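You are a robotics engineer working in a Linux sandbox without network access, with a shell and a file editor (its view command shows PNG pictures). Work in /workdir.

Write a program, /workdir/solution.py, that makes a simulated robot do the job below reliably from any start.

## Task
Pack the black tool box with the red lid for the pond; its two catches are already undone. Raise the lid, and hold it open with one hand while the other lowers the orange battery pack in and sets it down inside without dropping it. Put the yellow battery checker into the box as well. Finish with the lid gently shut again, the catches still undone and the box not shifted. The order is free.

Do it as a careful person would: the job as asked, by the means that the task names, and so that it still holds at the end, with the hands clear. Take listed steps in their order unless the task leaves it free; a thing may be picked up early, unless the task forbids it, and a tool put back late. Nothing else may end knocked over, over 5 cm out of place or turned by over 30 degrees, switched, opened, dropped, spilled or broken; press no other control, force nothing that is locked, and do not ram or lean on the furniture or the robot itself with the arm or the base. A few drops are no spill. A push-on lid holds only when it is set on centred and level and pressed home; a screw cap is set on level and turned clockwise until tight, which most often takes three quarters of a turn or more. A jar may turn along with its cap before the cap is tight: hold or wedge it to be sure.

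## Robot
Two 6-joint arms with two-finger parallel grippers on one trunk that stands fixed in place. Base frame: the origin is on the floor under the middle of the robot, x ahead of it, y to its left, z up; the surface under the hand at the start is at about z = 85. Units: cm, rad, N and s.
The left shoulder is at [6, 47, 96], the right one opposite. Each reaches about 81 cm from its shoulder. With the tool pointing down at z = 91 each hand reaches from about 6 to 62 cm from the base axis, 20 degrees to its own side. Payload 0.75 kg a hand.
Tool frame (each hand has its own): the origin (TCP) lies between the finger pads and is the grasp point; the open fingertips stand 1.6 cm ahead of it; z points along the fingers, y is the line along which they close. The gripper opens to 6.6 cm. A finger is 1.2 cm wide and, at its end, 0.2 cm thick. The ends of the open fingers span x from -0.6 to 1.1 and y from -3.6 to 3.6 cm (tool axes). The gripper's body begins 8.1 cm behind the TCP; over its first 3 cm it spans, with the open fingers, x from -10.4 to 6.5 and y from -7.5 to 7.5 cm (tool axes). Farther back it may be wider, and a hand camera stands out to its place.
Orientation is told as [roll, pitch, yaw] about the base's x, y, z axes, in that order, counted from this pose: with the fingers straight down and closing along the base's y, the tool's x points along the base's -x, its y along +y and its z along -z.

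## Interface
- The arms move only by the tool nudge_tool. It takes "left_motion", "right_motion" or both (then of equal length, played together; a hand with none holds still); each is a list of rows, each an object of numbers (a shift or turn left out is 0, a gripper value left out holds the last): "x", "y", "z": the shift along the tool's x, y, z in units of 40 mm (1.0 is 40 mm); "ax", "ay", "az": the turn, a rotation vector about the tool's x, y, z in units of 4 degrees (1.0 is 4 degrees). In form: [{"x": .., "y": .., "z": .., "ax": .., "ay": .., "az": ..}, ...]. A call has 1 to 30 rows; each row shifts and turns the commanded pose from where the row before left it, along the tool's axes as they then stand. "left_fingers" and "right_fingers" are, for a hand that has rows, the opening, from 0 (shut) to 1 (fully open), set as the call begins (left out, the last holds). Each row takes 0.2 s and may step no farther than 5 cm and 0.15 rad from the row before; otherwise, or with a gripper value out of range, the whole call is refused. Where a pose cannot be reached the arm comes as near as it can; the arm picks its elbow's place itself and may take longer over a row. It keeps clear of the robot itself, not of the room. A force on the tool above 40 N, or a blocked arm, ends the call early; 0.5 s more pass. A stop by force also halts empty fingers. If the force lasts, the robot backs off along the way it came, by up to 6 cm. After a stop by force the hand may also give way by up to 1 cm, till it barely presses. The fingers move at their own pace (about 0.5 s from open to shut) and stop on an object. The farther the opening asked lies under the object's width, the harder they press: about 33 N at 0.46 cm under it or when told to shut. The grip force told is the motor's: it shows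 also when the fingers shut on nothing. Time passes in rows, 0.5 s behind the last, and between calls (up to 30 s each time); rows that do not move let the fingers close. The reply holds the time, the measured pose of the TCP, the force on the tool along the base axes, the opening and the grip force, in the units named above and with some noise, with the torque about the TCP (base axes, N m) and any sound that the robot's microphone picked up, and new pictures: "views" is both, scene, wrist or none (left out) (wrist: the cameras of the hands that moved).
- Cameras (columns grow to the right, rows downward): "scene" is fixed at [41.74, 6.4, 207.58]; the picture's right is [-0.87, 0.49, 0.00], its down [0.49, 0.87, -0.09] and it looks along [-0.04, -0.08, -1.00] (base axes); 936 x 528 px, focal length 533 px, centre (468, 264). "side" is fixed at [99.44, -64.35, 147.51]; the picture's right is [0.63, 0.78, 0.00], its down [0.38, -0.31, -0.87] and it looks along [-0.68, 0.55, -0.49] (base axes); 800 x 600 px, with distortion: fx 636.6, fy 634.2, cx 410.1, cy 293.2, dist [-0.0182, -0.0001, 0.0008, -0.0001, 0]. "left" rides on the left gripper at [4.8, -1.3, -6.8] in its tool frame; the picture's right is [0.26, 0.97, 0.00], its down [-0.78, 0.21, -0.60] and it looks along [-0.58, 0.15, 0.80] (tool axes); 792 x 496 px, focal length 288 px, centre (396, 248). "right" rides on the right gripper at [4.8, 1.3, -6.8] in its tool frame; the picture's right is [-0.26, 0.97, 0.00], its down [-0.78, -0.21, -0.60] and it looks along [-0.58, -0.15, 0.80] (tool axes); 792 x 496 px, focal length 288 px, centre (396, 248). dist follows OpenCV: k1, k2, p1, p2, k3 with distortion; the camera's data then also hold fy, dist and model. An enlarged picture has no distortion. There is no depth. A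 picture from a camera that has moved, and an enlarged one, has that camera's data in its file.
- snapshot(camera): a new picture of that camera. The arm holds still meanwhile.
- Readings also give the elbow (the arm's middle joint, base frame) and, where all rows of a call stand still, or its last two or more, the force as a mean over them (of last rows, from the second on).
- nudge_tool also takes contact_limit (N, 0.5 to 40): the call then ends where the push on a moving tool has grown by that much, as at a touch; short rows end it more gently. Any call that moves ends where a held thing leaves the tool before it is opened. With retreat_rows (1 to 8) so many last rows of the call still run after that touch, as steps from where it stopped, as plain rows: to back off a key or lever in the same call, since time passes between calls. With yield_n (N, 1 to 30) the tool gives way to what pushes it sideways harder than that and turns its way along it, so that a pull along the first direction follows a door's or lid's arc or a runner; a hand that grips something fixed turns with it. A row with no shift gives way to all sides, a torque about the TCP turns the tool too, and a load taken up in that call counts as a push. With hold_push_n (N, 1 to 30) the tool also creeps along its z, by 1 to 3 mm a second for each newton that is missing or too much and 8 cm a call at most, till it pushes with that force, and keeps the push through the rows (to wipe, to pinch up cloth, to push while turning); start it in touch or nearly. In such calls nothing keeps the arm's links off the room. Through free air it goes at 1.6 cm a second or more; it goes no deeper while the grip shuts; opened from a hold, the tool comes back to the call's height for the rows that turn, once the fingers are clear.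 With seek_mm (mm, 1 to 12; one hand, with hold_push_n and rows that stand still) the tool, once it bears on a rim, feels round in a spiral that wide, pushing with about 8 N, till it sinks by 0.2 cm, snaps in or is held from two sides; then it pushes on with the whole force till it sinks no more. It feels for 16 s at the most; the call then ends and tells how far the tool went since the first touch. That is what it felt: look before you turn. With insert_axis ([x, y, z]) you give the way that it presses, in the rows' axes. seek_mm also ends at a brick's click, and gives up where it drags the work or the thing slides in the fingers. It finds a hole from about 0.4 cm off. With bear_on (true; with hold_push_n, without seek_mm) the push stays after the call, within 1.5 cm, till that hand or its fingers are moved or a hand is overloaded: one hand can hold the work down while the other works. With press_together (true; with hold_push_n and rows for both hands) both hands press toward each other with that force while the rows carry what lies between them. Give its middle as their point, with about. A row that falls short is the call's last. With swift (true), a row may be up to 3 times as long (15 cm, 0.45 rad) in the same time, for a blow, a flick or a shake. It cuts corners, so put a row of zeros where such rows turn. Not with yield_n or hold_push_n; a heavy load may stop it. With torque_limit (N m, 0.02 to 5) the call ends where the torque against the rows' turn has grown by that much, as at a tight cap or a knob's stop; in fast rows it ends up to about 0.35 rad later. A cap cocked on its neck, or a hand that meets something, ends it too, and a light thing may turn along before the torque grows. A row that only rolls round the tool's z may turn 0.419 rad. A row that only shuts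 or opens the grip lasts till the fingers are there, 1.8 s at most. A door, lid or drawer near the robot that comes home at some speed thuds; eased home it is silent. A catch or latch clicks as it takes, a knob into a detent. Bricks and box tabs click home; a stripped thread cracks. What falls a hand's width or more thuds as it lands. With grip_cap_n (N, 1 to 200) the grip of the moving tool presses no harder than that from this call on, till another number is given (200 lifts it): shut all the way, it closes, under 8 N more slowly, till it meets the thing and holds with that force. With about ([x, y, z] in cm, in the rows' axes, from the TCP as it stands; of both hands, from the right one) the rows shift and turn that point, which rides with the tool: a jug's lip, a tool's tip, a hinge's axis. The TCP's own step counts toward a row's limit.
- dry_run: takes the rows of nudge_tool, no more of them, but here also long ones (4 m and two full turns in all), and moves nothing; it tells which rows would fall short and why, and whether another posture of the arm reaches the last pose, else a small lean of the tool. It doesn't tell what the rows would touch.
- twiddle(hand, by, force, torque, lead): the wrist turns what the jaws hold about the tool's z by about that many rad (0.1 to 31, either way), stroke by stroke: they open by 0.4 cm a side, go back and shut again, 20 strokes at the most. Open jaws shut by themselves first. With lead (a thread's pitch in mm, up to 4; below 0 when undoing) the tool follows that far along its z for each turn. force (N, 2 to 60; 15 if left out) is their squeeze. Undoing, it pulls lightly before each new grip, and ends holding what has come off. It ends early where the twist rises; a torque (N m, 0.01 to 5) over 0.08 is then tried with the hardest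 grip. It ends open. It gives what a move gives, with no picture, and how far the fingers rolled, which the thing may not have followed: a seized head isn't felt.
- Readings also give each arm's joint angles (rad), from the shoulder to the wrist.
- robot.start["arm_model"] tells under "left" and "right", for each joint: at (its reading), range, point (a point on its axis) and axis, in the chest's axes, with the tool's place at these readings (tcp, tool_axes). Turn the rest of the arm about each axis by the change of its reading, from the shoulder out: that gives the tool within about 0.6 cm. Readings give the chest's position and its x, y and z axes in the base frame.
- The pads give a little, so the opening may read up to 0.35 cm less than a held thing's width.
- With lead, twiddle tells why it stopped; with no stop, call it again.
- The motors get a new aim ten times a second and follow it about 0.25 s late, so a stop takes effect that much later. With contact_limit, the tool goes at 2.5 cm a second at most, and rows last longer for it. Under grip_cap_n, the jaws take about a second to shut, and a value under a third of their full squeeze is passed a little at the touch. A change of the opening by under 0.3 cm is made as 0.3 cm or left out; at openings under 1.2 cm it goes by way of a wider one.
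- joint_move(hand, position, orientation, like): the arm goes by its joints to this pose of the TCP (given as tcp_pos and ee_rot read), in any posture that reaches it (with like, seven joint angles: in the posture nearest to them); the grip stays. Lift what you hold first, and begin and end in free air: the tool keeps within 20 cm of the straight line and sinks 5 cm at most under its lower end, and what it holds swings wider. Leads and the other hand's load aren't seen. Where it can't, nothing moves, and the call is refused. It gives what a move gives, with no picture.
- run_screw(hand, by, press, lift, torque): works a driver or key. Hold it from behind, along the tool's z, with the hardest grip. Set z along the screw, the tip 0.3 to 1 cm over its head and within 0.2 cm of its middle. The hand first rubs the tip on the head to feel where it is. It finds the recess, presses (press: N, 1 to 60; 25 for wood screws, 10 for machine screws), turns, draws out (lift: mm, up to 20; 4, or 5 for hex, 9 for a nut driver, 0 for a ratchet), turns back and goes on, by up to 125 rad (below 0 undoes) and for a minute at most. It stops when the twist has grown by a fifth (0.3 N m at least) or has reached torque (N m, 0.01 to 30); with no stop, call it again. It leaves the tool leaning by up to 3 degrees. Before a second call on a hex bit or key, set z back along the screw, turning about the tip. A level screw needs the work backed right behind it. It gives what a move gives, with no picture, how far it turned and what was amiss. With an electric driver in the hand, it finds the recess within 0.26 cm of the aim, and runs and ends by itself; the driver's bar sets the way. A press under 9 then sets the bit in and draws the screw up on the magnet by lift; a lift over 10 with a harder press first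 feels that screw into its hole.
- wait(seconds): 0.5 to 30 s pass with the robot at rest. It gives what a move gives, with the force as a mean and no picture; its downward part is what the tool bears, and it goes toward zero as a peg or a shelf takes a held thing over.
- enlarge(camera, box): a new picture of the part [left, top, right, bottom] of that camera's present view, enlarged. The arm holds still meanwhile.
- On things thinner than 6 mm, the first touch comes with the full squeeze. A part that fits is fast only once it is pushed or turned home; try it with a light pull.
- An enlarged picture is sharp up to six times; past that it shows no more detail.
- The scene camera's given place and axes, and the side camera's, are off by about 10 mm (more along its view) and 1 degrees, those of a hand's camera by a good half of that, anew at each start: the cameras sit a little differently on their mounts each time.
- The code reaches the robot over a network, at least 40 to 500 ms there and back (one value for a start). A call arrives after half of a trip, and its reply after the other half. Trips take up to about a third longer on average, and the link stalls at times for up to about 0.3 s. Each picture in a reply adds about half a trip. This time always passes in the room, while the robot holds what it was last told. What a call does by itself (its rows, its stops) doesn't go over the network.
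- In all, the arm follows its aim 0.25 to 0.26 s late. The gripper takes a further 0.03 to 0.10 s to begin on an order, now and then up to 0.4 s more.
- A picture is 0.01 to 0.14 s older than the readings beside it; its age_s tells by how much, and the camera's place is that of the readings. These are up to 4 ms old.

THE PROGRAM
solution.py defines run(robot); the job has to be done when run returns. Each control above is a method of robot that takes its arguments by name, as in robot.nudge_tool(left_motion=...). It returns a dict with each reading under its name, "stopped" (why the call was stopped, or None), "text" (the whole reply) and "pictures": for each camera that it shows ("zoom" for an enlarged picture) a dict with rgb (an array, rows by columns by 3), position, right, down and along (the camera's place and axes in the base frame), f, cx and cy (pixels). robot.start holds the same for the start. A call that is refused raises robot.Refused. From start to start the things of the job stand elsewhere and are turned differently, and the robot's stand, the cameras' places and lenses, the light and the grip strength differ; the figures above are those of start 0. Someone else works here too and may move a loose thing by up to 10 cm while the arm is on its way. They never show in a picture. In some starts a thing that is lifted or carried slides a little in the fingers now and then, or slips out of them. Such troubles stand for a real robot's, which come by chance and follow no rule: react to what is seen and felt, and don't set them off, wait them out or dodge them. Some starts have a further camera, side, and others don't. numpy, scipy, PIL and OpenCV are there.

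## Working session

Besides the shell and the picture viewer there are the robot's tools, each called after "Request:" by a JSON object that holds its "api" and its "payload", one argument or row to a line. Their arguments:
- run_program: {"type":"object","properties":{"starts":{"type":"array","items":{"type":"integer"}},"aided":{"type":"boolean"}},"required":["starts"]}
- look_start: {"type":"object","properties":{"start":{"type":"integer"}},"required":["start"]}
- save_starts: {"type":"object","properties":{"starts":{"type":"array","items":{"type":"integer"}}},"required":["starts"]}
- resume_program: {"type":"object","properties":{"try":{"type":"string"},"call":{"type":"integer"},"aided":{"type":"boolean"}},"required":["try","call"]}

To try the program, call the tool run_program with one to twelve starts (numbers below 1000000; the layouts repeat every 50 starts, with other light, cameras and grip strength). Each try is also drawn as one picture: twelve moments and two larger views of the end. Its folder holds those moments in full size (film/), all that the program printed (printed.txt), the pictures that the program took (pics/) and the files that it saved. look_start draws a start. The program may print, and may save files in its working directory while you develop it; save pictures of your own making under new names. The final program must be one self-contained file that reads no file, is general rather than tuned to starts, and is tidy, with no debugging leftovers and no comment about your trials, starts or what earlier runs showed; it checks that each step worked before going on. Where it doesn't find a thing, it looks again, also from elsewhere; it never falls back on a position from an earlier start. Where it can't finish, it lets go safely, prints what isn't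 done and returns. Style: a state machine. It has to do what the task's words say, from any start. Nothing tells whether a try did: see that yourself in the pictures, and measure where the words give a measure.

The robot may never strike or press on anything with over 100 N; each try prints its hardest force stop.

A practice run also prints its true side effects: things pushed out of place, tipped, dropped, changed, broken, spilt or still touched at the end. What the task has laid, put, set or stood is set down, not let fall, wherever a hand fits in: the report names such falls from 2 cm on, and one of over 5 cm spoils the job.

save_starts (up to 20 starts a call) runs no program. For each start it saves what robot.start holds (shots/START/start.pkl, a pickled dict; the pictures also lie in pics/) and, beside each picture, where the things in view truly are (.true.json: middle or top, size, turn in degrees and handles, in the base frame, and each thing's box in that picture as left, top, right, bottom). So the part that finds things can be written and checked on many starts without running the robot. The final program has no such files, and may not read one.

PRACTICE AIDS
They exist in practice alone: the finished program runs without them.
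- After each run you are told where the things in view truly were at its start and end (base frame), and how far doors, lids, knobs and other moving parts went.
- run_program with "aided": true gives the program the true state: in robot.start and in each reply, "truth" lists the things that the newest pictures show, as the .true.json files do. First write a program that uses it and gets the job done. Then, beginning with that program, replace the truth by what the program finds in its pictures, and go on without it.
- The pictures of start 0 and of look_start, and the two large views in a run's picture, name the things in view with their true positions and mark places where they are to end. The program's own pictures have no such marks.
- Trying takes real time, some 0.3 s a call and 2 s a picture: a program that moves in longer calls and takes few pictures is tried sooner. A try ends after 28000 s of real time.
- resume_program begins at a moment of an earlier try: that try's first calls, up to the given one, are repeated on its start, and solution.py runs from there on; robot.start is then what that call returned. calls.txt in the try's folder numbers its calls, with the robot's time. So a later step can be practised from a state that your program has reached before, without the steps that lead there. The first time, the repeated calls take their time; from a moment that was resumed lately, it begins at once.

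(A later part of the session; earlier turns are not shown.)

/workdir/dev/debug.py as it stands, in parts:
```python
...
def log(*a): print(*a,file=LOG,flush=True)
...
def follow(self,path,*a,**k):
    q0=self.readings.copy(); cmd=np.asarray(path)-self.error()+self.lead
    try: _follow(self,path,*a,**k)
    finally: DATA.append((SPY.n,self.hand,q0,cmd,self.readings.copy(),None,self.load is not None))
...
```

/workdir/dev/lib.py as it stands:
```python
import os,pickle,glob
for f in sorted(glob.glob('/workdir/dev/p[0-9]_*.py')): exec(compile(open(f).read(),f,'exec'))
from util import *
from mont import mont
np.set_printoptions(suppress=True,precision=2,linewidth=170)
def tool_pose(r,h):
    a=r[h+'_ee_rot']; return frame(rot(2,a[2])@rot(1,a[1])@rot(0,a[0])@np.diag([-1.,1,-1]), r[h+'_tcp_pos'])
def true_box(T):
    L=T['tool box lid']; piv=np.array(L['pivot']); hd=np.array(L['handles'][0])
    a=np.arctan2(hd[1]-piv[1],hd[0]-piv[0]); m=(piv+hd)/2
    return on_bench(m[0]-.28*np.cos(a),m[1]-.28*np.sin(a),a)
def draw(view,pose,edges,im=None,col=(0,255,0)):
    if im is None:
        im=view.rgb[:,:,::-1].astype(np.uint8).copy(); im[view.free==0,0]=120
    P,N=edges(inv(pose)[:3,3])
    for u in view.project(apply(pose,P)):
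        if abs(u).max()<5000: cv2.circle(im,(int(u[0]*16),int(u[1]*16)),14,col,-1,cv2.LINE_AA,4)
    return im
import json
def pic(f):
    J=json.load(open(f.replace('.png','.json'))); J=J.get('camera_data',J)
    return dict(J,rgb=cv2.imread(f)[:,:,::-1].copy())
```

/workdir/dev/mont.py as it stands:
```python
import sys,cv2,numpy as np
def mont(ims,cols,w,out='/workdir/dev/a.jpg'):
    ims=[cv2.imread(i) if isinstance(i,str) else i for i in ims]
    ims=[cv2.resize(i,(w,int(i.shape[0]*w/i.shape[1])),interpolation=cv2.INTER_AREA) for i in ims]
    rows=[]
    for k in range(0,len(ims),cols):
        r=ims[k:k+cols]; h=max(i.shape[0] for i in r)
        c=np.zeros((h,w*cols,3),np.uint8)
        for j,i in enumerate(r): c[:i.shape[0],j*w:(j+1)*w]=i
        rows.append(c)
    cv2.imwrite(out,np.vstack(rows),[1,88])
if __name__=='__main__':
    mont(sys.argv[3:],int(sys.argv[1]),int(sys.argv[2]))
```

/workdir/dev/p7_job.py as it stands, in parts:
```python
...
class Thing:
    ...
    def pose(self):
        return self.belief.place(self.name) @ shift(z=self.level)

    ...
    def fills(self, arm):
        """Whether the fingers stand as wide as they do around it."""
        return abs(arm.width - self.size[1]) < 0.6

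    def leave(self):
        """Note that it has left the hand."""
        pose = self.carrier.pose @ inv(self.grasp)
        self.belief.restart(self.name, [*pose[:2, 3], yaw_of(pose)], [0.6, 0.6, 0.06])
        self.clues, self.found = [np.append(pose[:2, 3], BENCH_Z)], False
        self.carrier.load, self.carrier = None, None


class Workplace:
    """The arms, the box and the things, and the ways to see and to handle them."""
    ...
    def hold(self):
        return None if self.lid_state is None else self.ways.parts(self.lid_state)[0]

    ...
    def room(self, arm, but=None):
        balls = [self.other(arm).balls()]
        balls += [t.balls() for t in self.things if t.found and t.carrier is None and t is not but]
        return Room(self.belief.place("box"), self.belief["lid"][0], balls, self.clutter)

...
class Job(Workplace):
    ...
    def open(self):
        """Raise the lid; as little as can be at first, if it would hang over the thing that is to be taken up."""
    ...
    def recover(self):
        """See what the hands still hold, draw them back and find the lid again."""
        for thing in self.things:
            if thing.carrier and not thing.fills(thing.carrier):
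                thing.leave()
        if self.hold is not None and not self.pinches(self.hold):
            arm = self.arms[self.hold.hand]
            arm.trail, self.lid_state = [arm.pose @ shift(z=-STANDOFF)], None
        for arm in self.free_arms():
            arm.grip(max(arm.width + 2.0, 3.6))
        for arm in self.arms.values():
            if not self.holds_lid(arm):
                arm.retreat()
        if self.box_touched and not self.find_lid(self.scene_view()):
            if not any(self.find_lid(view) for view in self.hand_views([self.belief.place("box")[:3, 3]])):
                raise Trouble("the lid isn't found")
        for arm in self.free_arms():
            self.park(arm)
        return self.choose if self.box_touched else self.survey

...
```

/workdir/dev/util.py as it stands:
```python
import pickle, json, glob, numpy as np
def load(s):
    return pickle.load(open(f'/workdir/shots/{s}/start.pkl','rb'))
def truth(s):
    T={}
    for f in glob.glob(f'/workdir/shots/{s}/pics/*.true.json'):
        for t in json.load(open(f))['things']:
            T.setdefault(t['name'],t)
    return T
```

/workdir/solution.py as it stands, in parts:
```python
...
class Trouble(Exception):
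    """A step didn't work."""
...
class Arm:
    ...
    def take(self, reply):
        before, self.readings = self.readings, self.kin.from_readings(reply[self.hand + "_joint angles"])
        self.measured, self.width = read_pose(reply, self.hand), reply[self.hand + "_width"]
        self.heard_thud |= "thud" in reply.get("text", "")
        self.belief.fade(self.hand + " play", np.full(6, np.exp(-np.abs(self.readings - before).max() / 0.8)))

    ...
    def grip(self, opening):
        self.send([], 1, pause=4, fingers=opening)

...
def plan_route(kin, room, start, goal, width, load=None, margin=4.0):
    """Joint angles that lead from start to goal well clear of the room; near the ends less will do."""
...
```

Request:
{"api": "run_program", "payload": {
  "starts": [13,38,63,6,11,12,14,19],
  "aided": true
}}

```text
start 13: the program ran to its end; ended at 474 s after 248 calls; force stops 0; side effects: none; picture: runs/021_start13/film.png
truly, at the start (base frame, cm): tool box lid middle [39.4, -18.1, 101.7], turned to -0.0 degrees (shut 0.0, open 105.0); radio battery pack middle [44.6, -41.8, 87.5], turned -137.0 degrees; tool box middle [39.4, -17.9, 91.1], turned 174.0 degrees; battery checker middle [31.7, 18.9, 86.5], turned 120.0 degrees; vice jaw middle [23.0, -72.0, 92.0], slid to 0.0 (shut 0.0, open 8.0); hull end cap middle [53.5, 50.0, 85.8], turned -90.0 degrees; vice screw bar middle [15.5, -72.0, 89.6], turned to 0.0 degrees (shut 0.0, open 200.0); deck hatch plate middle [55.0, -46.0, 85.3], turned -90.0 degrees; brass nut middle [55.2, -59.6, 86.6], turned 2.0 degrees; rudder push rod middle [64.6, 38.4, 95.9], slid to -0.0 (shut 0.0, open 0.7); steel parts dish middle [55.0, -63.0, 87.1], turned -90.0 degrees; brass nut middle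 [57.2, -60.0, 86.6], turned -90.0 degrees; port drive shaft middle [65.2, 44.6, 92.8], turned to -0.0 degrees (shut 0.0, open 360.0); brass nut middle [58.4, -61.8, 86.6], turned -67.0 degrees; rudder servo wheel middle [60.8, 24.3, 95.4], turned to 0.0 degrees (shut 0.0, open 45.0); plane push rod middle [67.8, 38.3, 95.8], slid to -0.0 (shut 0.0, open 0.7)
truly, at the end (base frame, cm): tool box lid middle [39.6, -18.3, 101.7], turned to -0.0 degrees (shut 0.0, open 105.0); radio battery pack middle [41.9, -21.3, 87.9], turned -68.0 degrees; tool box middle [39.6, -18.1, 91.1], turned 173.0 degrees; battery checker middle [32.1, -20.1, 86.9], turned 126.0 degrees; vice jaw middle [23.0, -72.0, 92.0], slid to 0.0 (shut 0.0, open 8.0); vice screw bar middle [15.5, -72.0, 89.6], turned to 0.0 degrees (shut 0.0, open 200.0); hull end cap middle [53.5, 50.0, 85.8], turned -90.0 degrees; deck hatch plate middle [55.0, -46.0, 85.3], turned -90.0 degrees; brass nut middle [55.2, -59.6, 86.6], turned 2.0 degrees; rudder push rod middle [64.6, 38.4, 95.9], slid to -0.0 (shut 0.0, open 0.7); steel parts dish middle [55.0, -63.0, 87.1], turned -90.0 degrees; brass nut middle [57.2, -60.0, 86.6], turned -90.0 degrees; port drive shaft middle [65.2, 44.6, 92.8], turned to -0.0 degrees (shut 0.0, open 360.0); brass nut middle [58.4, -61.8, 86.6], turned -67.0 degrees; brass nut middle [58.0, -64.1, 86.6], turned -21.0 degrees; rudder servo wheel middle [60.8, 24.3, 95.4], turned to 0.0 degrees (shut 0.0, open 45.0)
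truly, parts that move: tool box lid turns from 0 (shut) to 105 (open) degrees: -0 at the start, -0 to 100 on the way, -0 at the end; vice jaw slides from 0 (shut) to 80 (open) mm: 0 at the start, 0 to 0 on the way, 0 at the end; vice screw bar turns from 0 (shut) to 200 (open) degrees: 0 at the start, 0 to 0 on the way, 0 at the end; rudder push rod slides from 0 (shut) to 7 (open) mm: -0 at the start, -0 to -0 on the way, -0 at the end; port drive shaft turns from 0 (shut) to 360 (open) degrees: -0 at the start, -0 to -0 on the way, -0 at the end; rudder servo wheel turns from 0 (shut) to 45 (open) degrees: 0 at the start, 0 to 0 on the way, 0 at the end; plane push rod slides from 0 (shut) to 7 (open) mm: -0 at the start, -0 to -0 on the way, -0 at the end; right tool box catch turns from 0 (shut) to 100 (open) degrees: 100 at the start, 100 to 100 on the way, 100 at the end
The box is packed and shut.

start 38: the program ran to its end; ended at 442 s after 235 calls; force stops 0; side effects: none; picture: runs/021_start38/film.png
truly, at the start (base frame, cm): tool box lid middle [48.0, -3.3, 101.7], turned to -0.0 degrees (shut 0.0, open 105.0); radio battery pack middle [30.9, -26.1, 87.5], turned 108.0 degrees; tool box middle [47.8, -3.3, 91.1], turned -94.0 degrees; battery checker middle [36.8, 30.7, 86.5], turned -42.0 degrees; vice jaw middle [28.0, -67.0, 92.0], slid to 0.0 (shut 0.0, open 8.0); vice screw bar middle [20.5, -67.0, 89.6], turned to 0.0 degrees (shut 0.0, open 200.0); right tool box catch middle [34.7, -13.6, 93.7], turned to 100.0 degrees (shut 0.0, open 100.0); hull end cap middle [58.5, 55.0, 85.8], turned -90.0 degrees; brass nut middle [60.2, -54.6, 86.6], turned 2.0 degrees; deck hatch plate middle [60.0, -41.0, 85.3], turned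 -90.0 degrees; steel parts dish middle [60.0, -58.0, 87.1], turned -90.0 degrees; brass nut middle [62.2, -55.0, 86.6], turned -90.0 degrees; rudder push rod middle [69.6, 43.4, 95.9], slid to -0.0 (shut 0.0, open 0.7); left tool box catch middle [36.3, 8.8, 93.7], turned to 100.0 degrees (shut 0.0, open 100.0); tray power lead middle [61.2, 25.5, 92.1], turned to 0.0 degrees (shut 0.0, open -25.0); rudder servo wheel middle [65.8, 29.3, 95.4], turned to 0.0 degrees (shut 0.0, open 45.0)
truly, at the end (base frame, cm): tool box lid middle [48.0, -3.1, 101.7], turned to -0.0 degrees (shut 0.0, open 105.0); radio battery pack middle [51.3, -8.3, 87.9], turned 25.0 degrees; tool box middle [47.8, -3.1, 91.1], turned -94.0 degrees; battery checker middle [51.3, 3.1, 86.9], turned -50.0 degrees; vice jaw middle [28.0, -67.0, 92.0], slid to 0.0 (shut 0.0, open 8.0); vice screw bar middle [20.5, -67.0, 89.6], turned to 0.0 degrees (shut 0.0, open 200.0); right tool box catch middle [34.6, -13.4, 93.7], turned to 100.0 degrees (shut 0.0, open 100.0); brass nut middle [60.2, -54.6, 86.6], turned 2.0 degrees; hull end cap middle [58.5, 55.0, 85.8], turned -90.0 degrees; deck hatch plate middle [60.0, -41.0, 85.3], turned -90.0 degrees; steel parts dish middle [60.0, -58.0, 87.1], turned -90.0 degrees; brass nut middle [62.2, -55.0, 86.6], turned -90.0 degrees; left tool box catch middle [36.2, 8.9, 93.7], turned to 100.0 degrees (shut 0.0, open 100.0); rudder push rod middle [69.6, 43.4, 95.9], slid to -0.0 (shut 0.0, open 0.7)
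truly, parts that move: tool box lid turns from 0 (shut) to 105 (open) degrees: -0 at the start, -0 to 81.8 on the way, -0 at the end; vice jaw slides from 0 (shut) to 80 (open) mm: 0 at the start, 0 to 0 on the way, 0 at the end; vice screw bar turns from 0 (shut) to 200 (open) degrees: 0 at the start, 0 to 0 on the way, 0 at the end; right tool box catch turns from 0 (shut) to 100 (open) degrees: 100 at the start, 100 to 100 on the way, 100 at the end; rudder push rod slides from 0 (shut) to 7 (open) mm: -0 at the start, -0 to -0 on the way, -0 at the end; left tool box catch turns from 0 (shut) to 100 (open) degrees: 100 at the start, 100 to 100 on the way, 100 at the end; tray power lead turns from 0 (shut) to -25 (open) degrees: 0 at the start, 0 to 0 on the way, 0 at the end; rudder servo wheel turns from 0 (shut) to 45 (open) degrees: 0 at the start, 0 to 0 on the way, 0 at the end
Setback: the pack isn't where it was
The box is packed and shut.

start 63: the program ran to its end; ended at 497 s after 249 calls; force stops 0; side effects: none; picture: runs/021_start63/film.png
truly, at the start (base frame, cm): tool box lid middle [39.4, -18.1, 101.7], turned to -0.0 degrees (shut 0.0, open 105.0); radio battery pack middle [44.6, -41.8, 87.5], turned -137.0 degrees; tool box middle [39.4, -17.9, 91.1], turned 174.0 degrees; battery checker middle [31.7, 18.9, 86.5], turned 120.0 degrees; vice jaw middle [23.0, -72.0, 92.0], slid to 0.0 (shut 0.0, open 8.0); hull end cap middle [53.5, 50.0, 85.8], turned -90.0 degrees; vice screw bar middle [15.5, -72.0, 89.6], turned to 0.0 degrees (shut 0.0, open 200.0); deck hatch plate middle [55.0, -46.0, 85.3], turned -90.0 degrees; brass nut middle [55.2, -59.6, 86.6], turned 2.0 degrees; rudder push rod middle [64.6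, 38.4, 95.9], slid to -0.0 (shut 0.0, open 0.7); steel parts dish middle [55.0, -63.0, 87.1], turned -90.0 degrees; brass nut middle [57.2, -60.0, 86.6], turned -90.0 degrees; port drive shaft middle [65.2, 44.6, 92.8], turned to -0.0 degrees (shut 0.0, open 360.0); brass nut middle [58.4, -61.8, 86.6], turned -67.0 degrees; rudder servo wheel middle [60.8, 24.3, 95.4], turned to 0.0 degrees (shut 0.0, open 45.0); plane push rod middle [67.8, 38.3, 95.8], slid to -0.0 (shut 0.0, open 0.7)
truly, at the end (base frame, cm): tool box lid middle [39.3, -18.4, 101.7], turned to -0.0 degrees (shut 0.0, open 105.0); radio battery pack middle [24.5, -21.0, 87.9], turned -139.0 degrees; tool box middle [39.4, -18.2, 91.1], turned 173.0 degrees; battery checker middle [37.7, -20.8, 86.9], turned 115.0 degrees; vice jaw middle [23.0, -72.0, 92.0], slid to 0.0 (shut 0.0, open 8.0); vice screw bar middle [15.5, -72.0, 89.6], turned to 0.0 degrees (shut 0.0, open 200.0); deck hatch plate middle [55.0, -46.0, 85.3], turned -90.0 degrees; brass nut middle [55.2, -59.6, 86.6], turned 2.0 degrees; rudder push rod middle [64.6, 38.4, 95.9], slid to -0.0 (shut 0.0, open 0.7); steel parts dish middle [55.0, -63.0, 87.1], turned -90.0 degrees; brass nut middle [58.4, -61.8, 86.6], turned -67.0 degrees; rudder servo wheel middle [60.8, 24.3, 95.4], turned to 0.0 degrees (shut 0.0, open 45.0); brass nut middle [58.0, -64.1, 86.6], turned -21.0 degrees; plane push rod middle [67.8, 38.3, 95.8], slid to -0.0 (shut 0.0, open 0.7); tray power lead middle [56.2, 20.5, 92.1], turned to 0.0 degrees (shut 0.0, open -25.0)
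truly, parts that move: tool box lid turns from 0 (shut) to 105 (open) degrees: -0 at the start, -0 to 80.2 on the way, -0 at the end; vice jaw slides from 0 (shut) to 80 (open) mm: 0 at the start, 0 to 0 on the way, 0 at the end; vice screw bar turns from 0 (shut) to 200 (open) degrees: 0 at the start, 0 to 0 on the way, 0 at the end; rudder push rod slides from 0 (shut) to 7 (open) mm: -0 at the start, -0 to -0 on the way, -0 at the end; port drive shaft turns from 0 (shut) to 360 (open) degrees: -0 at the start, -0 to -0 on the way, -0 at the end; rudder servo wheel turns from 0 (shut) to 45 (open) degrees: 0 at the start, 0 to 0 on the way, 0 at the end; plane push rod slides from 0 (shut) to 7 (open) mm: -0 at the start, -0 to -0 on the way, -0 at the end; right tool box catch turns from 0 (shut) to 100 (open) degrees: 100 at the start, 100 to 100 on the way, 100 at the end
The box is packed and shut.

start 6: the program ran to its end; ended at 490 s after 223 calls; force stops 0; side effects: none; picture: runs/021_start6/film.png
truly, at the start (base frame, cm): tool box lid middle [45.0, -1.4, 101.7], turned to -0.0 degrees (shut 0.0, open 105.0); radio battery pack middle [34.1, -38.9, 87.5], turned 163.0 degrees; tool box middle [44.8, -1.4, 91.1], turned -90.0 degrees; battery checker middle [34.3, 29.9, 86.5], turned 142.0 degrees; vice jaw middle [28.0, -72.0, 92.0], slid to 0.0 (shut 0.0, open 8.0); vice screw bar middle [20.5, -72.0, 89.6], turned to 0.0 degrees (shut 0.0, open 200.0); right tool box catch middle [32.5, -12.6, 93.7], turned to 100.0 degrees (shut 0.0, open 100.0); hull end cap middle [58.5, 50.0, 85.8], turned -90.0 degrees; deck hatch plate middle [60.0, -46.0, 85.3], turned -90.0 degrees; left tool box catch middle [32.4, 9.8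, 93.7], turned to 100.0 degrees (shut 0.0, open 100.0); steel parts dish middle [60.0, -63.0, 87.1], turned -90.0 degrees
truly, at the end (base frame, cm): tool box lid middle [45.0, -1.4, 101.7], turned to -0.0 degrees (shut 0.0, open 105.0); radio battery pack middle [48.7, -6.2, 87.9], turned 35.0 degrees; tool box middle [44.8, -1.4, 91.1], turned -90.0 degrees; battery checker middle [47.3, 4.4, 86.9], turned 148.0 degrees; vice jaw middle [28.0, -72.0, 92.0], slid to 0.0 (shut 0.0, open 8.0); vice screw bar middle [20.5, -72.0, 89.6], turned to 0.0 degrees (shut 0.0, open 200.0); right tool box catch middle [32.5, -12.6, 93.7], turned to 100.0 degrees (shut 0.0, open 100.0); hull end cap middle [58.5, 50.0, 85.8], turned -90.0 degrees; deck hatch plate middle [60.0, -46.0, 85.3], turned -90.0 degrees; left tool box catch middle [32.4, 9.8, 93.7], turned to 100.0 degrees (shut 0.0, open 100.0)
truly, parts that move: tool box lid turns from 0 (shut) to 105 (open) degrees: -0 at the start, -0 to 91.1 on the way, -0 at the end; vice jaw slides from 0 (shut) to 80 (open) mm: 0 at the start, 0 to 0 on the way, 0 at the end; vice screw bar turns from 0 (shut) to 200 (open) degrees: 0 at the start, 0 to 0 on the way, 0 at the end; right tool box catch turns from 0 (shut) to 100 (open) degrees: 100 at the start, 100 to 100 on the way, 100 at the end; left tool box catch turns from 0 (shut) to 100 (open) degrees: 100 at the start, 100 to 100 on the way, 100 at the end; tray power lead turns from 0 (shut) to -25 (open) degrees: 0 at the start, 0 to 0 on the way, 0 at the end; rudder servo wheel turns from 0 (shut) to 45 (open) degrees: 0 at the start, 0 to 0 on the way, 0 at the end; plane servo wheel turns from 0 (shut) to 45 (open) degrees: -0 at the start, -0 to -0 on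 the way, -0 at the end
The box is packed and shut.

start 11: the program ran to its end; ended at 530 s after 224 calls; force stops 0; side effects: none; picture: runs/021_start11/film.png
truly, at the start (base frame, cm): tool box lid middle [40.3, 4.0, 101.7], turned to -0.0 degrees (shut 0.0, open 105.0); radio battery pack middle [41.1, -30.1, 87.5], turned 163.0 degrees; tool box middle [40.1, 3.9, 91.1], turned -80.0 degrees; battery checker middle [37.6, 38.9, 86.5], turned -114.0 degrees; vice jaw middle [28.0, -62.0, 92.0], slid to 0.0 (shut 0.0, open 8.0); vice screw bar middle [20.5, -62.0, 89.6], turned to 0.0 degrees (shut 0.0, open 200.0); left tool box catch middle [26.0, 12.9, 93.7], turned to 100.0 degrees (shut 0.0, open 100.0); brass nut middle [60.2, -49.6, 86.6], turned 2.0 degrees; steel parts dish middle [60.0, -53.0, 87.1], turned -90.0 degrees; tray power lead middle [61.2, 30.5, 92.1], turned to 0.0 degrees (shut 0.0, open -25.0); rudder servo wheel middle [65.8, 34.3, 95.4], turned to 0.0 degrees (shut 0.0, open 45.0); hull end cap middle [58.5, 60.0, 85.8], turned -90.0 degrees; brass nut middle [62.2, -50.0, 86.6], turned -90.0 degrees; right tool box catch middle [29.8, -9.2, 93.7], turned to 100.0 degrees (shut 0.0, open 100.0); deck hatch plate middle [60.0, -36.0, 85.3], turned -90.0 degrees; rudder push rod middle [69.6, 48.4, 95.9], slid to -0.0 (shut 0.0, open 0.7)
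truly, at the end (base frame, cm): tool box lid middle [40.7, 4.2, 101.7], turned to -0.0 degrees (shut 0.0, open 105.0); radio battery pack middle [45.0, 0.0, 87.9], turned 41.0 degrees; tool box middle [40.5, 4.2, 91.1], turned -80.0 degrees; battery checker middle [41.3, 15.2, 86.9], turned -132.0 degrees; vice jaw middle [28.0, -62.0, 92.0], slid to 0.0 (shut 0.0, open 8.0); vice screw bar middle [20.5, -62.0, 89.6], turned to 0.0 degrees (shut 0.0, open 200.0); left tool box catch middle [26.4, 13.1, 93.7], turned to 100.0 degrees (shut 0.0, open 100.0); brass nut middle [60.2, -49.6, 86.6], turned 2.0 degrees; tray power lead middle [61.2, 30.5, 92.1], turned to 0.0 degrees (shut 0.0, open -25.0); steel parts dish middle [60.0, -53.0, 87.1], turned -90.0 degrees; rudder servo wheel middle [65.8, 34.3, 95.4], turned to 0.0 degrees (shut 0.0, open 45.0); hull end cap middle [58.5, 60.0, 85.8], turned -90.0 degrees; brass nut middle [62.2, -50.0, 86.6], turned -90.0 degrees; right tool box catch middle [30.3, -9.0, 93.7], turned to 100.0 degrees (shut 0.0, open 100.0); rudder push rod middle [69.6, 48.4, 95.9], slid to -0.0 (shut 0.0, open 0.7); deck hatch plate middle [60.0, -36.0, 85.3], turned -90.0 degrees
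truly, parts that move: tool box lid turns from 0 (shut) to 105 (open) degrees: -0 at the start, -0 to 85.1 on the way, -0 at the end; vice jaw slides from 0 (shut) to 80 (open) mm: 0 at the start, 0 to 0 on the way, 0 at the end; vice screw bar turns from 0 (shut) to 200 (open) degrees: 0 at the start, 0 to 0 on the way, 0 at the end; left tool box catch turns from 0 (shut) to 100 (open) degrees: 100 at the start, 100 to 100 on the way, 100 at the end; tray power lead turns from 0 (shut) to -25 (open) degrees: 0 at the start, 0 to 0 on the way, 0 at the end; rudder servo wheel turns from 0 (shut) to 45 (open) degrees: 0 at the start, 0 to 0 on the way, 0 at the end; right tool box catch turns from 0 (shut) to 100 (open) degrees: 100 at the start, 100 to 100 on the way, 100 at the end; rudder push rod slides from 0 (shut) to 7 (open) mm: -0 at the start, -0 to -0 on the way, -0 at the end
Setback: the pack isn't where it was
The box is packed and shut.

start 12: the program ran to its end; ended at 428 s after 192 calls; force stops 0; side effects: none; picture: runs/021_start12/film.png
truly, at the start (base frame, cm): tool box lid middle [42.0, -5.0, 101.7], turned to -0.0 degrees (shut 0.0, open 105.0); radio battery pack middle [44.2, -39.8, 87.5], turned -91.0 degrees; tool box middle [41.8, -5.0, 91.1], turned -85.0 degrees; battery checker middle [37.9, 39.7, 86.5], turned -146.0 degrees; vice jaw middle [28.0, -67.0, 92.0], slid to 0.0 (shut 0.0, open 8.0); vice screw bar middle [20.5, -67.0, 89.6], turned to 0.0 degrees (shut 0.0, open 200.0); right tool box catch middle [30.4, -17.2, 93.7], turned to 100.0 degrees (shut 0.0, open 100.0); hull end cap middle [58.5, 55.0, 85.8], turned -90.0 degrees; brass nut middle [60.2, -54.6, 86.6], turned 2.0 degrees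; deck hatch plate middle [60.0, -41.0, 85.3], turned -90.0 degrees; steel parts dish middle [60.0, -58.0, 87.1], turned -90.0 degrees; brass nut middle [62.2, -55.0, 86.6], turned -90.0 degrees; rudder push rod middle [69.6, 43.4, 95.9], slid to -0.0 (shut 0.0, open 0.7); tray power lead middle [61.2, 25.5, 92.1], turned to 0.0 degrees (shut 0.0, open -25.0); rudder servo wheel middle [65.8, 29.3, 95.4], turned to 0.0 degrees (shut 0.0, open 45.0)
truly, at the end (base frame, cm): tool box lid middle [42.0, -4.8, 101.7], turned to -0.0 degrees (shut 0.0, open 105.0); radio battery pack middle [46.5, -14.9, 87.9], turned 152.0 degrees; tool box middle [41.8, -4.8, 91.1], turned -85.0 degrees; battery checker middle [43.8, 6.6, 86.9], turned -134.0 degrees; vice jaw middle [28.0, -67.0, 92.0], slid to 0.0 (shut 0.0, open 8.0); vice screw bar middle [20.5, -67.0, 89.6], turned to 0.0 degrees (shut 0.0, open 200.0); right tool box catch middle [30.4, -17.0, 93.7], turned to 100.0 degrees (shut 0.0, open 100.0); hull end cap middle [58.5, 55.0, 85.8], turned -90.0 degrees; brass nut middle [60.2, -54.6, 86.6], turned 2.0 degrees; deck hatch plate middle [60.0, -41.0, 85.3], turned -90.0 degrees; steel parts dish middle [60.0, -58.0, 87.1], turned -90.0 degrees; brass nut middle [62.2, -55.0, 86.6], turned -90.0 degrees; rudder push rod middle [69.6, 43.4, 95.9], slid to -0.0 (shut 0.0, open 0.7)
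truly, parts that move: tool box lid turns from 0 (shut) to 105 (open) degrees: -0 at the start, -0 to 81 on the way, -0 at the end; vice jaw slides from 0 (shut) to 80 (open) mm: 0 at the start, 0 to 0 on the way, 0 at the end; vice screw bar turns from 0 (shut) to 200 (open) degrees: 0 at the start, 0 to 0 on the way, 0 at the end; right tool box catch turns from 0 (shut) to 100 (open) degrees: 100 at the start, 100 to 100 on the way, 100 at the end; rudder push rod slides from 0 (shut) to 7 (open) mm: -0 at the start, -0 to -0 on the way, -0 at the end; tray power lead turns from 0 (shut) to -25 (open) degrees: 0 at the start, 0 to 0 on the way, 0 at the end; rudder servo wheel turns from 0 (shut) to 45 (open) degrees: 0 at the start, 0 to 0 on the way, 0 at the end; left tool box catch turns from 0 (shut) to 100 (open) degrees: 100 at the start, 100 to 100 on the way, 100 at the end
The box is packed and shut.

start 14: the program ran to its end; ended at 501 s after 219 calls; force stops 0; side effects: none; picture: runs/021_start14/film.png
truly, at the start (base frame, cm): tool box lid middle [41.1, -3.7, 101.7], turned to -0.0 degrees (shut 0.0, open 105.0); radio battery pack middle [39.3, -36.6, 87.5], turned -42.0 degrees; tool box middle [40.9, -3.6, 91.1], turned -98.0 degrees; battery checker middle [41.7, 27.0, 86.5], turned 61.0 degrees; vice jaw middle [28.0, -72.0, 92.0], slid to 0.0 (shut 0.0, open 8.0); vice screw bar middle [20.5, -72.0, 89.6], turned to 0.0 degrees (shut 0.0, open 200.0); right tool box catch middle [27.1, -13.0, 93.7], turned to 100.0 degrees (shut 0.0, open 100.0); hull end cap middle [58.5, 50.0, 85.8], turned -90.0 degrees; deck hatch plate middle [60.0, -46.0, 85.3], turned -90.0 degrees; brass nut middle [60.2, -59.6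, 86.6], turned 2.0 degrees; left tool box catch middle [30.3, 9.2, 93.7], turned to 100.0 degrees (shut 0.0, open 100.0)
truly, at the end (base frame, cm): tool box lid middle [40.8, -3.7, 101.7], turned to -0.0 degrees (shut 0.0, open 105.0); radio battery pack middle [43.7, -9.6, 87.9], turned -154.0 degrees; tool box middle [40.6, -3.6, 91.1], turned -98.0 degrees; battery checker middle [44.3, 2.9, 86.9], turned 138.0 degrees; vice jaw middle [28.0, -72.0, 92.0], slid to 0.0 (shut 0.0, open 8.0); vice screw bar middle [20.5, -72.0, 89.6], turned to 0.0 degrees (shut 0.0, open 200.0); right tool box catch middle [26.8, -13.0, 93.7], turned to 100.0 degrees (shut 0.0, open 100.0); hull end cap middle [58.5, 50.0, 85.8], turned -90.0 degrees; deck hatch plate middle [60.0, -46.0, 85.3], turned -90.0 degrees; brass nut middle [60.2, -59.6, 86.6], turned 2.0 degrees; left tool box catch middle [29.9, 9.2, 93.7], turned to 100.0 degrees (shut 0.0, open 100.0)
truly, parts that move: tool box lid turns from 0 (shut) to 105 (open) degrees: -0 at the start, -0 to 87.7 on the way, -0 at the end; vice jaw slides from 0 (shut) to 80 (open) mm: 0 at the start, 0 to 0 on the way, 0 at the end; vice screw bar turns from 0 (shut) to 200 (open) degrees: 0 at the start, 0 to 0 on the way, 0 at the end; right tool box catch turns from 0 (shut) to 100 (open) degrees: 100 at the start, 100 to 100 on the way, 100 at the end; left tool box catch turns from 0 (shut) to 100 (open) degrees: 100 at the start, 100 to 100 on the way, 100 at the end; tray power lead turns from 0 (shut) to -25 (open) degrees: 0 at the start, 0 to 0 on the way, 0 at the end; rudder servo wheel turns from 0 (shut) to 45 (open) degrees: 0 at the start, 0 to 0 on the way, 0 at the end; plane servo wheel turns from 0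 (shut) to 45 (open) degrees: -0 at the start, -0 to -0 on the way, -0 at the end
Setback: the pack isn't where it was
The box is packed and shut.

start 19: the program ran to its end; ended at 423 s after 219 calls; force stops 0; side effects: none; picture: runs/021_start19/film.png
truly, at the start (base frame, cm): tool box lid middle [39.7, -6.4, 101.7], turned to -0.0 degrees (shut 0.0, open 105.0); radio battery pack middle [35.2, -34.5, 87.5], turned 117.0 degrees; tool box middle [39.5, -6.4, 91.1], turned -86.0 degrees; battery checker middle [44.8, 37.4, 86.5], turned 112.0 degrees; vice jaw middle [23.0, -67.0, 92.0], slid to 0.0 (shut 0.0, open 8.0); vice screw bar middle [15.5, -67.0, 89.6], turned to 0.0 degrees (shut 0.0, open 200.0); right tool box catch middle [27.9, -18.4, 93.7], turned to 100.0 degrees (shut 0.0, open 100.0); hull end cap middle [53.5, 55.0, 85.8], turned -90.0 degrees; brass nut middle [55.2, -54.6, 86.6], turned 2.0 degrees; deck hatch plate middle [55.0, -41.0, 85.3], turned -90.0 degrees; rudder push rod middle [64.6, 43.4, 95.9], slid to -0.0 (shut 0.0, open 0.7); steel parts dish middle [55.0, -58.0, 87.1], turned -90.0 degrees; brass nut middle [57.2, -55.0, 86.6], turned -90.0 degrees; rudder servo wheel middle [60.8, 29.3, 95.4], turned to 0.0 degrees (shut 0.0, open 45.0); tray power lead middle [56.2, 25.5, 92.1], turned to 0.0 degrees (shut 0.0, open -25.0); brass nut middle [58.4, -56.8, 86.6], turned -67.0 degrees
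truly, at the end (base frame, cm): tool box lid middle [40.1, -6.3, 101.7], turned to -0.0 degrees (shut 0.0, open 105.0); radio battery pack middle [44.4, -15.2, 87.9], turned -29.0 degrees; tool box middle [39.9, -6.3, 91.1], turned -87.0 degrees; battery checker middle [42.7, 0.0, 86.9], turned 153.0 degrees; vice jaw middle [23.0, -67.0, 92.0], slid to 0.0 (shut 0.0, open 8.0); vice screw bar middle [15.5, -67.0, 89.6], turned to 0.0 degrees (shut 0.0, open 200.0); right tool box catch middle [28.1, -18.2, 93.7], turned to 100.0 degrees (shut 0.0, open 100.0); brass nut middle [55.2, -54.6, 86.6], turned 2.0 degrees; hull end cap middle [53.5, 55.0, 85.8], turned -90.0 degrees; deck hatch plate middle [55.0, -41.0, 85.3], turned -90.0 degrees; steel parts dish middle [55.0, -58.0, 87.1], turned -90.0 degrees; brass nut middle [57.2, -55.0, 86.6], turned -90.0 degrees; rudder push rod middle [64.6, 43.4, 95.9], slid to -0.0 (shut 0.0, open 0.7); rudder servo wheel middle [60.8, 29.3, 95.4], turned to 0.0 degrees (shut 0.0, open 45.0); tray power lead middle [56.2, 25.5, 92.1], turned to 0.0 degrees (shut 0.0, open -25.0); brass nut middle [58.4, -56.8, 86.6], turned -67.0 degrees
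truly, parts that move: tool box lid turns from 0 (shut) to 105 (open) degrees: -0 at the start, -0 to 80.8 on the way, -0 at the end; vice jaw slides from 0 (shut) to 80 (open) mm: 0 at the start, 0 to 0 on the way, 0 at the end; vice screw bar turns from 0 (shut) to 200 (open) degrees: 0 at the start, 0 to 0 on the way, 0 at the end; right tool box catch turns from 0 (shut) to 100 (open) degrees: 100 at the start, 100 to 100 on the way, 100 at the end; rudder push rod slides from 0 (shut) to 7 (open) mm: -0 at the start, -0 to -0 on the way, -0 at the end; rudder servo wheel turns from 0 (shut) to 45 (open) degrees: 0 at the start, 0 to 0 on the way, 0 at the end; tray power lead turns from 0 (shut) to -25 (open) degrees: 0 at the start, 0 to 0 on the way, 0 at the end; left tool box catch turns from 0 (shut) to 100 (open) degrees: 100 at the start, 100 to 100 on the way, 100 at the end
The box is packed and shut.
```

```bash
cd /workdir/dev && python3 summ.py 021 | cut -c1-330; grep -h TEXT ../runs/021_*/log.txt | cut -c1-140 | awk '{$2="";print}' | sort | uniq -c | sort -rn | head; grep -h PARK ../runs/021_*/log.txt | sed 's/.*\[//; s/\].*//' | sort -g | tail -3
```

```text
021_start6 | r+lip, l+side, p↓85.6@79(t1), r+side, c↓85.8@91(t1), l+lip | maxshift 0.9 liderr 1.1 end -0.0 0.0 -0.01 0.6 badfits 5 calls 223 pics 60 real 777 cpu 46 | The box is packed and shut.
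021_start11 | r+lip, l+side, MV73, !#78 the pack isn't where it was, p↓85.4@84(t1), r+side, c↓85.5@82(t1), l+lip | maxshift 1.1 liderr 1.0 end -0.0 0.4 0.28 0.1 badfits 1 calls 224 pics 62 real 869 cpu 54 | The box is packed and shut.
021_start12 | r+lip, l+side, p↓85.4@80(t0), r+front, c↓85.6@81(t1), l+lip | maxshift 0.3 liderr 0.7 end -0.0 -0.1 0.1 0.0 badfits 0 calls 192 pics 58 real 681 cpu 45 | The box is packed and shut.
021_start13 | r+bar, DRAW9, p↓103.6@-0(t5), r+bar, p↓85.7@100(t0), c↓85.5@100(t0), DRAW-9.0 | maxshift 9.4 liderr 1.1 end -0.0 0.1 -0.21 -0.6 badfits 0 calls 248 pics 66 real 728 cpu 73 | The box is packed and shut.
021_start14 | l+lip, r+side, c↓85.4@80(t1), l+side, MV130, !#133 the pack isn't where it was, p↓85.4@80(t0), r+lip | maxshift 0.3 liderr 0.9 end -0.0 -0.3 0.0 0.0 badfits 0 calls 219 pics 62 real 824 cpu 52 | The box is packed and shut.
021_start19 | r+lip, l+side, p↓85.4@81(t0), r+front, c↓85.4@80(t0), l+lip | maxshift 0.3 liderr 0.8 end -0.0 0.3 0.0 0.0 badfits 4 calls 219 pics 65 real 690 cpu 49 | The box is packed and shut.
021_start38 | r+lip, l+side, MV78, !#81 the pack isn't where it was, p↓85.7@81(t2), r+side, c↓85.5@82(t0), l+lip | maxshift 0.4 liderr 1.1 end -0.0 -0.1 0.2 0.0 badfits 5 calls 235 pics 66 real 744 cpu 58 | The box is packed and shut.
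021_start63 | r+bar, DRAW9, p↓103.2@-0(t1), r+bar, p↓85.7@78(t1), c↓85.4@78(t0), DRAW-9.0 | maxshift 9.5 liderr 1.1 end -0.0 0.0 -0.41 -0.6 badfits 1 calls 249 pics 66 real 768 cpu 74 | The box is packed and shut.
      8 TEXT  taken
      3 TEXT  2.10 times; it has an f, cx and cy of its own
      2 TEXT  2.81 times; it has an f, cx and cy of its own
      2 TEXT  2.68 times; it has an f, cx and cy of its own
      2 TEXT  2.65 times; it has an f, cx and cy of its own
      2 TEXT  2.64 times; it has an f, cx and cy of its own
      2 TEXT  2.55 times; it has an f, cx and cy of its own
      2 TEXT  2.53 times; it has an f, cx and cy of its own
      2 TEXT  2.29 times; it has an f, cx and cy of its own
      2 TEXT  2.28 times; it has an f, cx and cy of its own
0.396, 0.005
0.436, 0.011
0.529, 0.019
```

```bash
cd /workdir/dev && python3 - <<'E'
import glob,re
for f in sorted(glob.glob('../runs/0[12]*/log.txt')):
    o=[]
    for l in open(f):
        m=re.match(r'#(\d+) see_load \[\s*(\S+)\s+(\S+)\s*\] (\S+) true tilt (\S+)',l)
        if m:
            n,x,z,a,t=m.groups()
            if abs(float(x))>.8 or abs(float(z))>.5 or abs(float(a))>5 or (t!='None' and float(t)>4): o.append(f'#{n} {x},{z},{a} t{t}')
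    if o: print(f.split('/')[2],' | '.join(o))
E
awk '/^#6[0-9] draw_box/,/^#11[0-9] pinch/' ../runs/021_start13/log.txt | grep -v '^   ' | cut -c1-170
```

```text
010_start0 #81 -0.15,0.44,-5 t5 | #123 0.15,-0.12,-7 t0 | #124 0.16,-0.12,-7 t0 | #132 0.21,-0.25,-8 t6
010_start25 #49 -0.22,0.52,-5 t4 | #76 -0.3,-0.1,11 t2 | #107 -0.27,-0.14,11 t26 | #118 -0.25,-0.01,10 t9
011_start9 #169 -0.15,0.3,1 t5
016_start15 #183 -0.33,0.53,1 t2
016_start20 #151 0.28,-0.31,-6 t0 | #154 0.26,-0.25,-6 t2
016_start27 #83 -0.21,0.07,1 t7
016_start33 #67 0.45,-0.65,-11 t0 | #70 0.45,-0.64,-11 t1 | #81 0.39,-0.48,-11 t2
016_start34 #97 0.,0.,0 t16 | #136 0.,0.,0 t9 | #140 0.,0.,0 t9 | #151 -0.2,0.14,5 t7
016_start37 #65 0.09,0.03,2 t6 | #68 0.11,0.09,1 t6
016_start9 #155 -0.1,0.41,1 t5
017_start16 #87 -0.14,-0.12,2 t6
017_start24 #94 -0.13,-0.15,-1 t5 | #151 -0.1,0.62,0 t1
017_start28 #102 -0.01,0.56,-1 t1
017_start34 #88 -0.24,-0.25,-0 t5 | #144 -0.05,0.11,2 t8
018_start13 #181 -0.57,0.11,13 t16
018_start30 #92 -0.06,0.54,1 t3
018_start36 #81 0.82,-0.9,-17 t0 | #84 0.83,-0.92,-18 t1 | #93 0.96,-1.09,-20 t2
018_start38 #173 -0.86,0.06,-1 t1
018_start7 #181 0.03,0.18,4 t10 | #185 0.05,0.27,2 t10 | #194 0.08,0.43,-0 t6
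021_start13 #72 0.34,-0.49,7 t0 | #79 0.11,-0.08,0 t7
#60 draw_box 9 bel lid 0.8 shift [0.09 0.45] 0.0 [lid -0.0 shift [0.1 9.3] 0.0]
#60 choose pass_over pack left r+bar 80 [lid -0.0 shift [0.1 9.3] 0.0]
#62 see_thing True h5.1 L0.0 pack bel [ 44.28 -42.23] 43 true [44.6, -41.8, 87.5] -137.0 tilt 0 foot 85.0 [lid -0.0 shift [0.1 9.3] 0.0]
#66 see_thing True h5.1 L0.0 pack bel [ 44.29 -42.16] 43 true [44.6, -41.8, 87.5] -137.0 tilt 0 foot 85.0 [lid -0.0 shift [0.1 9.3] 0.0]
#72 see_load [ 0.34 -0.49] 7 true tilt 0 [lid -0.0 shift [0.1 9.3] 0.0]
#75 see_load [ 0.14 -0.14] 0 true tilt 0 [lid -0.0 shift [0.1 9.3] 0.0]
#75 pick True right tilt -7 w 2.76 pack bel [ 0.14 -0.14] 0 true [44.1, -42.3, 95.9] -137.0 tilt 0 foot 93.3 [lid -0.0 shift [0.1 9.3] 0.0]
#79 see_load [ 0.11 -0.08] 0 true tilt 7 [lid -0.0 shift [0.1 9.3] 0.0]
#82 leave z 103.58 pack bel [ 24.51 -10.4 ] -82 true [24.8, -10.1, 105.7] -82.0 tilt 5 foot 102.9 [lid -0.0 shift [0.1 9.3] 0.0]
#87 see_thing True h5.1 L18.15 pack bel [ 24.49 -10.35] 98 true [24.8, -9.9, 105.4] -82.0 tilt 0 foot 102.9 [lid -0.0 shift [0.1 9.3] 0.0]
#88 choose fetch pack left r+bar 100 [lid -0.0 shift [0.1 9.3] 0.0]
#90 see_thing True h5.1 L18.15 pack bel [ 24.76 -10.09] 98 true [24.8, -9.9, 105.4] -82.0 tilt 0 foot 102.9 [lid -0.0 shift [0.1 9.3] 0.0]
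#93 see_thing True h5.1 L18.15 pack bel [ 24.75 -10.09] 97 true [24.8, -9.9, 105.4] -82.0 tilt 0 foot 102.9 [lid -0.0 shift [0.1 9.3] 0.0]
#99 see_load [-0.15 -0.04] 1 true tilt 0 [lid -0.0 shift [0.1 9.3] 0.0]
#102 see_load [-0.13 -0.06] 0 true tilt 1 [lid -0.0 shift [0.1 9.3] 0.0]
#102 pick True left tilt 34 w 2.76 pack bel [-0.13 -0.06] 0 true [24.3, -6.8, 113.1] -82.0 tilt 1 foot 110.5 [lid -0.0 shift [0.1 9.3] 0.0]
#112 pinch r+bar w 1.77 err [-0.01  0.01  0.06] [lid -0.0 shift [0.1 9.4] 0.0]
```

```bash
cd /workdir/dev && python3 - <<'E'
s=open('p7_job.py').read()
a='''        for thing in self.things:
            if thing.carrier and not thing.fills(thing.carrier):
                thing.leave()
'''
assert a in s
s=s.replace(a,'''        for thing in (t for t in self.things if t.carrier):
            thing.carrier.grip(0)
            if not thing.fills(thing.carrier):
                thing.leave()
''')
open('p7_job.py','w').write(s)
from lib import *
tab={s:tuple(truth(s)['tool box lid']['centre'][:2]) for s in range(40)}
open('faults_head.py','w').write('LAYOUTS='+repr({v:k for k,v in tab.items()})+'\n')
E
cat > faults.py <<'E'
# ---- own recovery tests (practice only)
DONE=set()
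def layout(): return LAYOUTS.get(tuple(SPY.first['tool box lid']['centre'][:2]))
def drop(arm,stop):
    log('   HEARD',SPY.n,'INJECT drop',arm.hand,arm.pose[:3,3].round(0))
    h=arm.hand
    SPY.nudge_tool(**{h+'_motion':[{}]*3,h+'_fingers':1.0})
    r=SPY.nudge_tool(**{h+'_motion':[{}]*3,h+'_fingers':0.0})
    if stop:
        arm.take(r); raise Trouble('the held thing left the tool')
def once(key):
    if key in DONE: return False
    DONE.add(key); return True
_travel=Workplace.travel
def travel(j,arm,q,*a,**k):
    t=next((t for t in j.things if t.carrier is arm),None)
    for name,part,stop in DROPS.get(layout(),()):
        if t and t.name==name and once((name,part)):
            path=plan_route(arm.kin,j.room(arm),arm.q,q,arm.width,arm.load,4.0)
            arm.trail=[]
            if part: arm.follow(path[1:int(part*28)+1],2.2,pause=1)
            drop(arm,stop)
    return _travel(j,arm,q,*a,**k)
Workplace.travel=travel
_turn=Workplace.turn_lid
def turn(j,hold,angle):
    _turn(j,hold,angle)
    f=LIDS.get(layout())
    if f and f[0]=='turn' and np.degrees(angle)>=f[1] and once('lid'): drop(j.arms[hold.hand],f[2])
Workplace.turn_lid=turn
_pick=Workplace.pick
def pick(j,arm,thing,tilt):
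    r=_pick(j,arm,thing,tilt)
    f=LIDS.get(layout())
    if r and f and f[0]=='pick' and j.hold and once('lid'): drop(j.arms[j.hold.hand],False)
    return r
Workplace.pick=pick
E
cat > faults_cfg.py <<'E'
DROPS={22:[('pack',0,True)],23:[('checker',.5,False)],26:[('pack',1,True)],32:[('checker',0,False),('pack',.4,True)]}
LIDS={29:('turn',15,True),31:('pick',0,False),15:('turn',99,True)}
E
cat > buildf.sh <<'E'
#!/bin/bash
cd /workdir/dev; cat p[1-7]_*.py debug.py faults_head.py faults_cfg.py faults.py > ../solution.py; python3 -m py_compile ../solution.py; rm -rf ../__pycache__
E
chmod +x buildf.sh; ./buildf.sh
```

```text
(no output)
```

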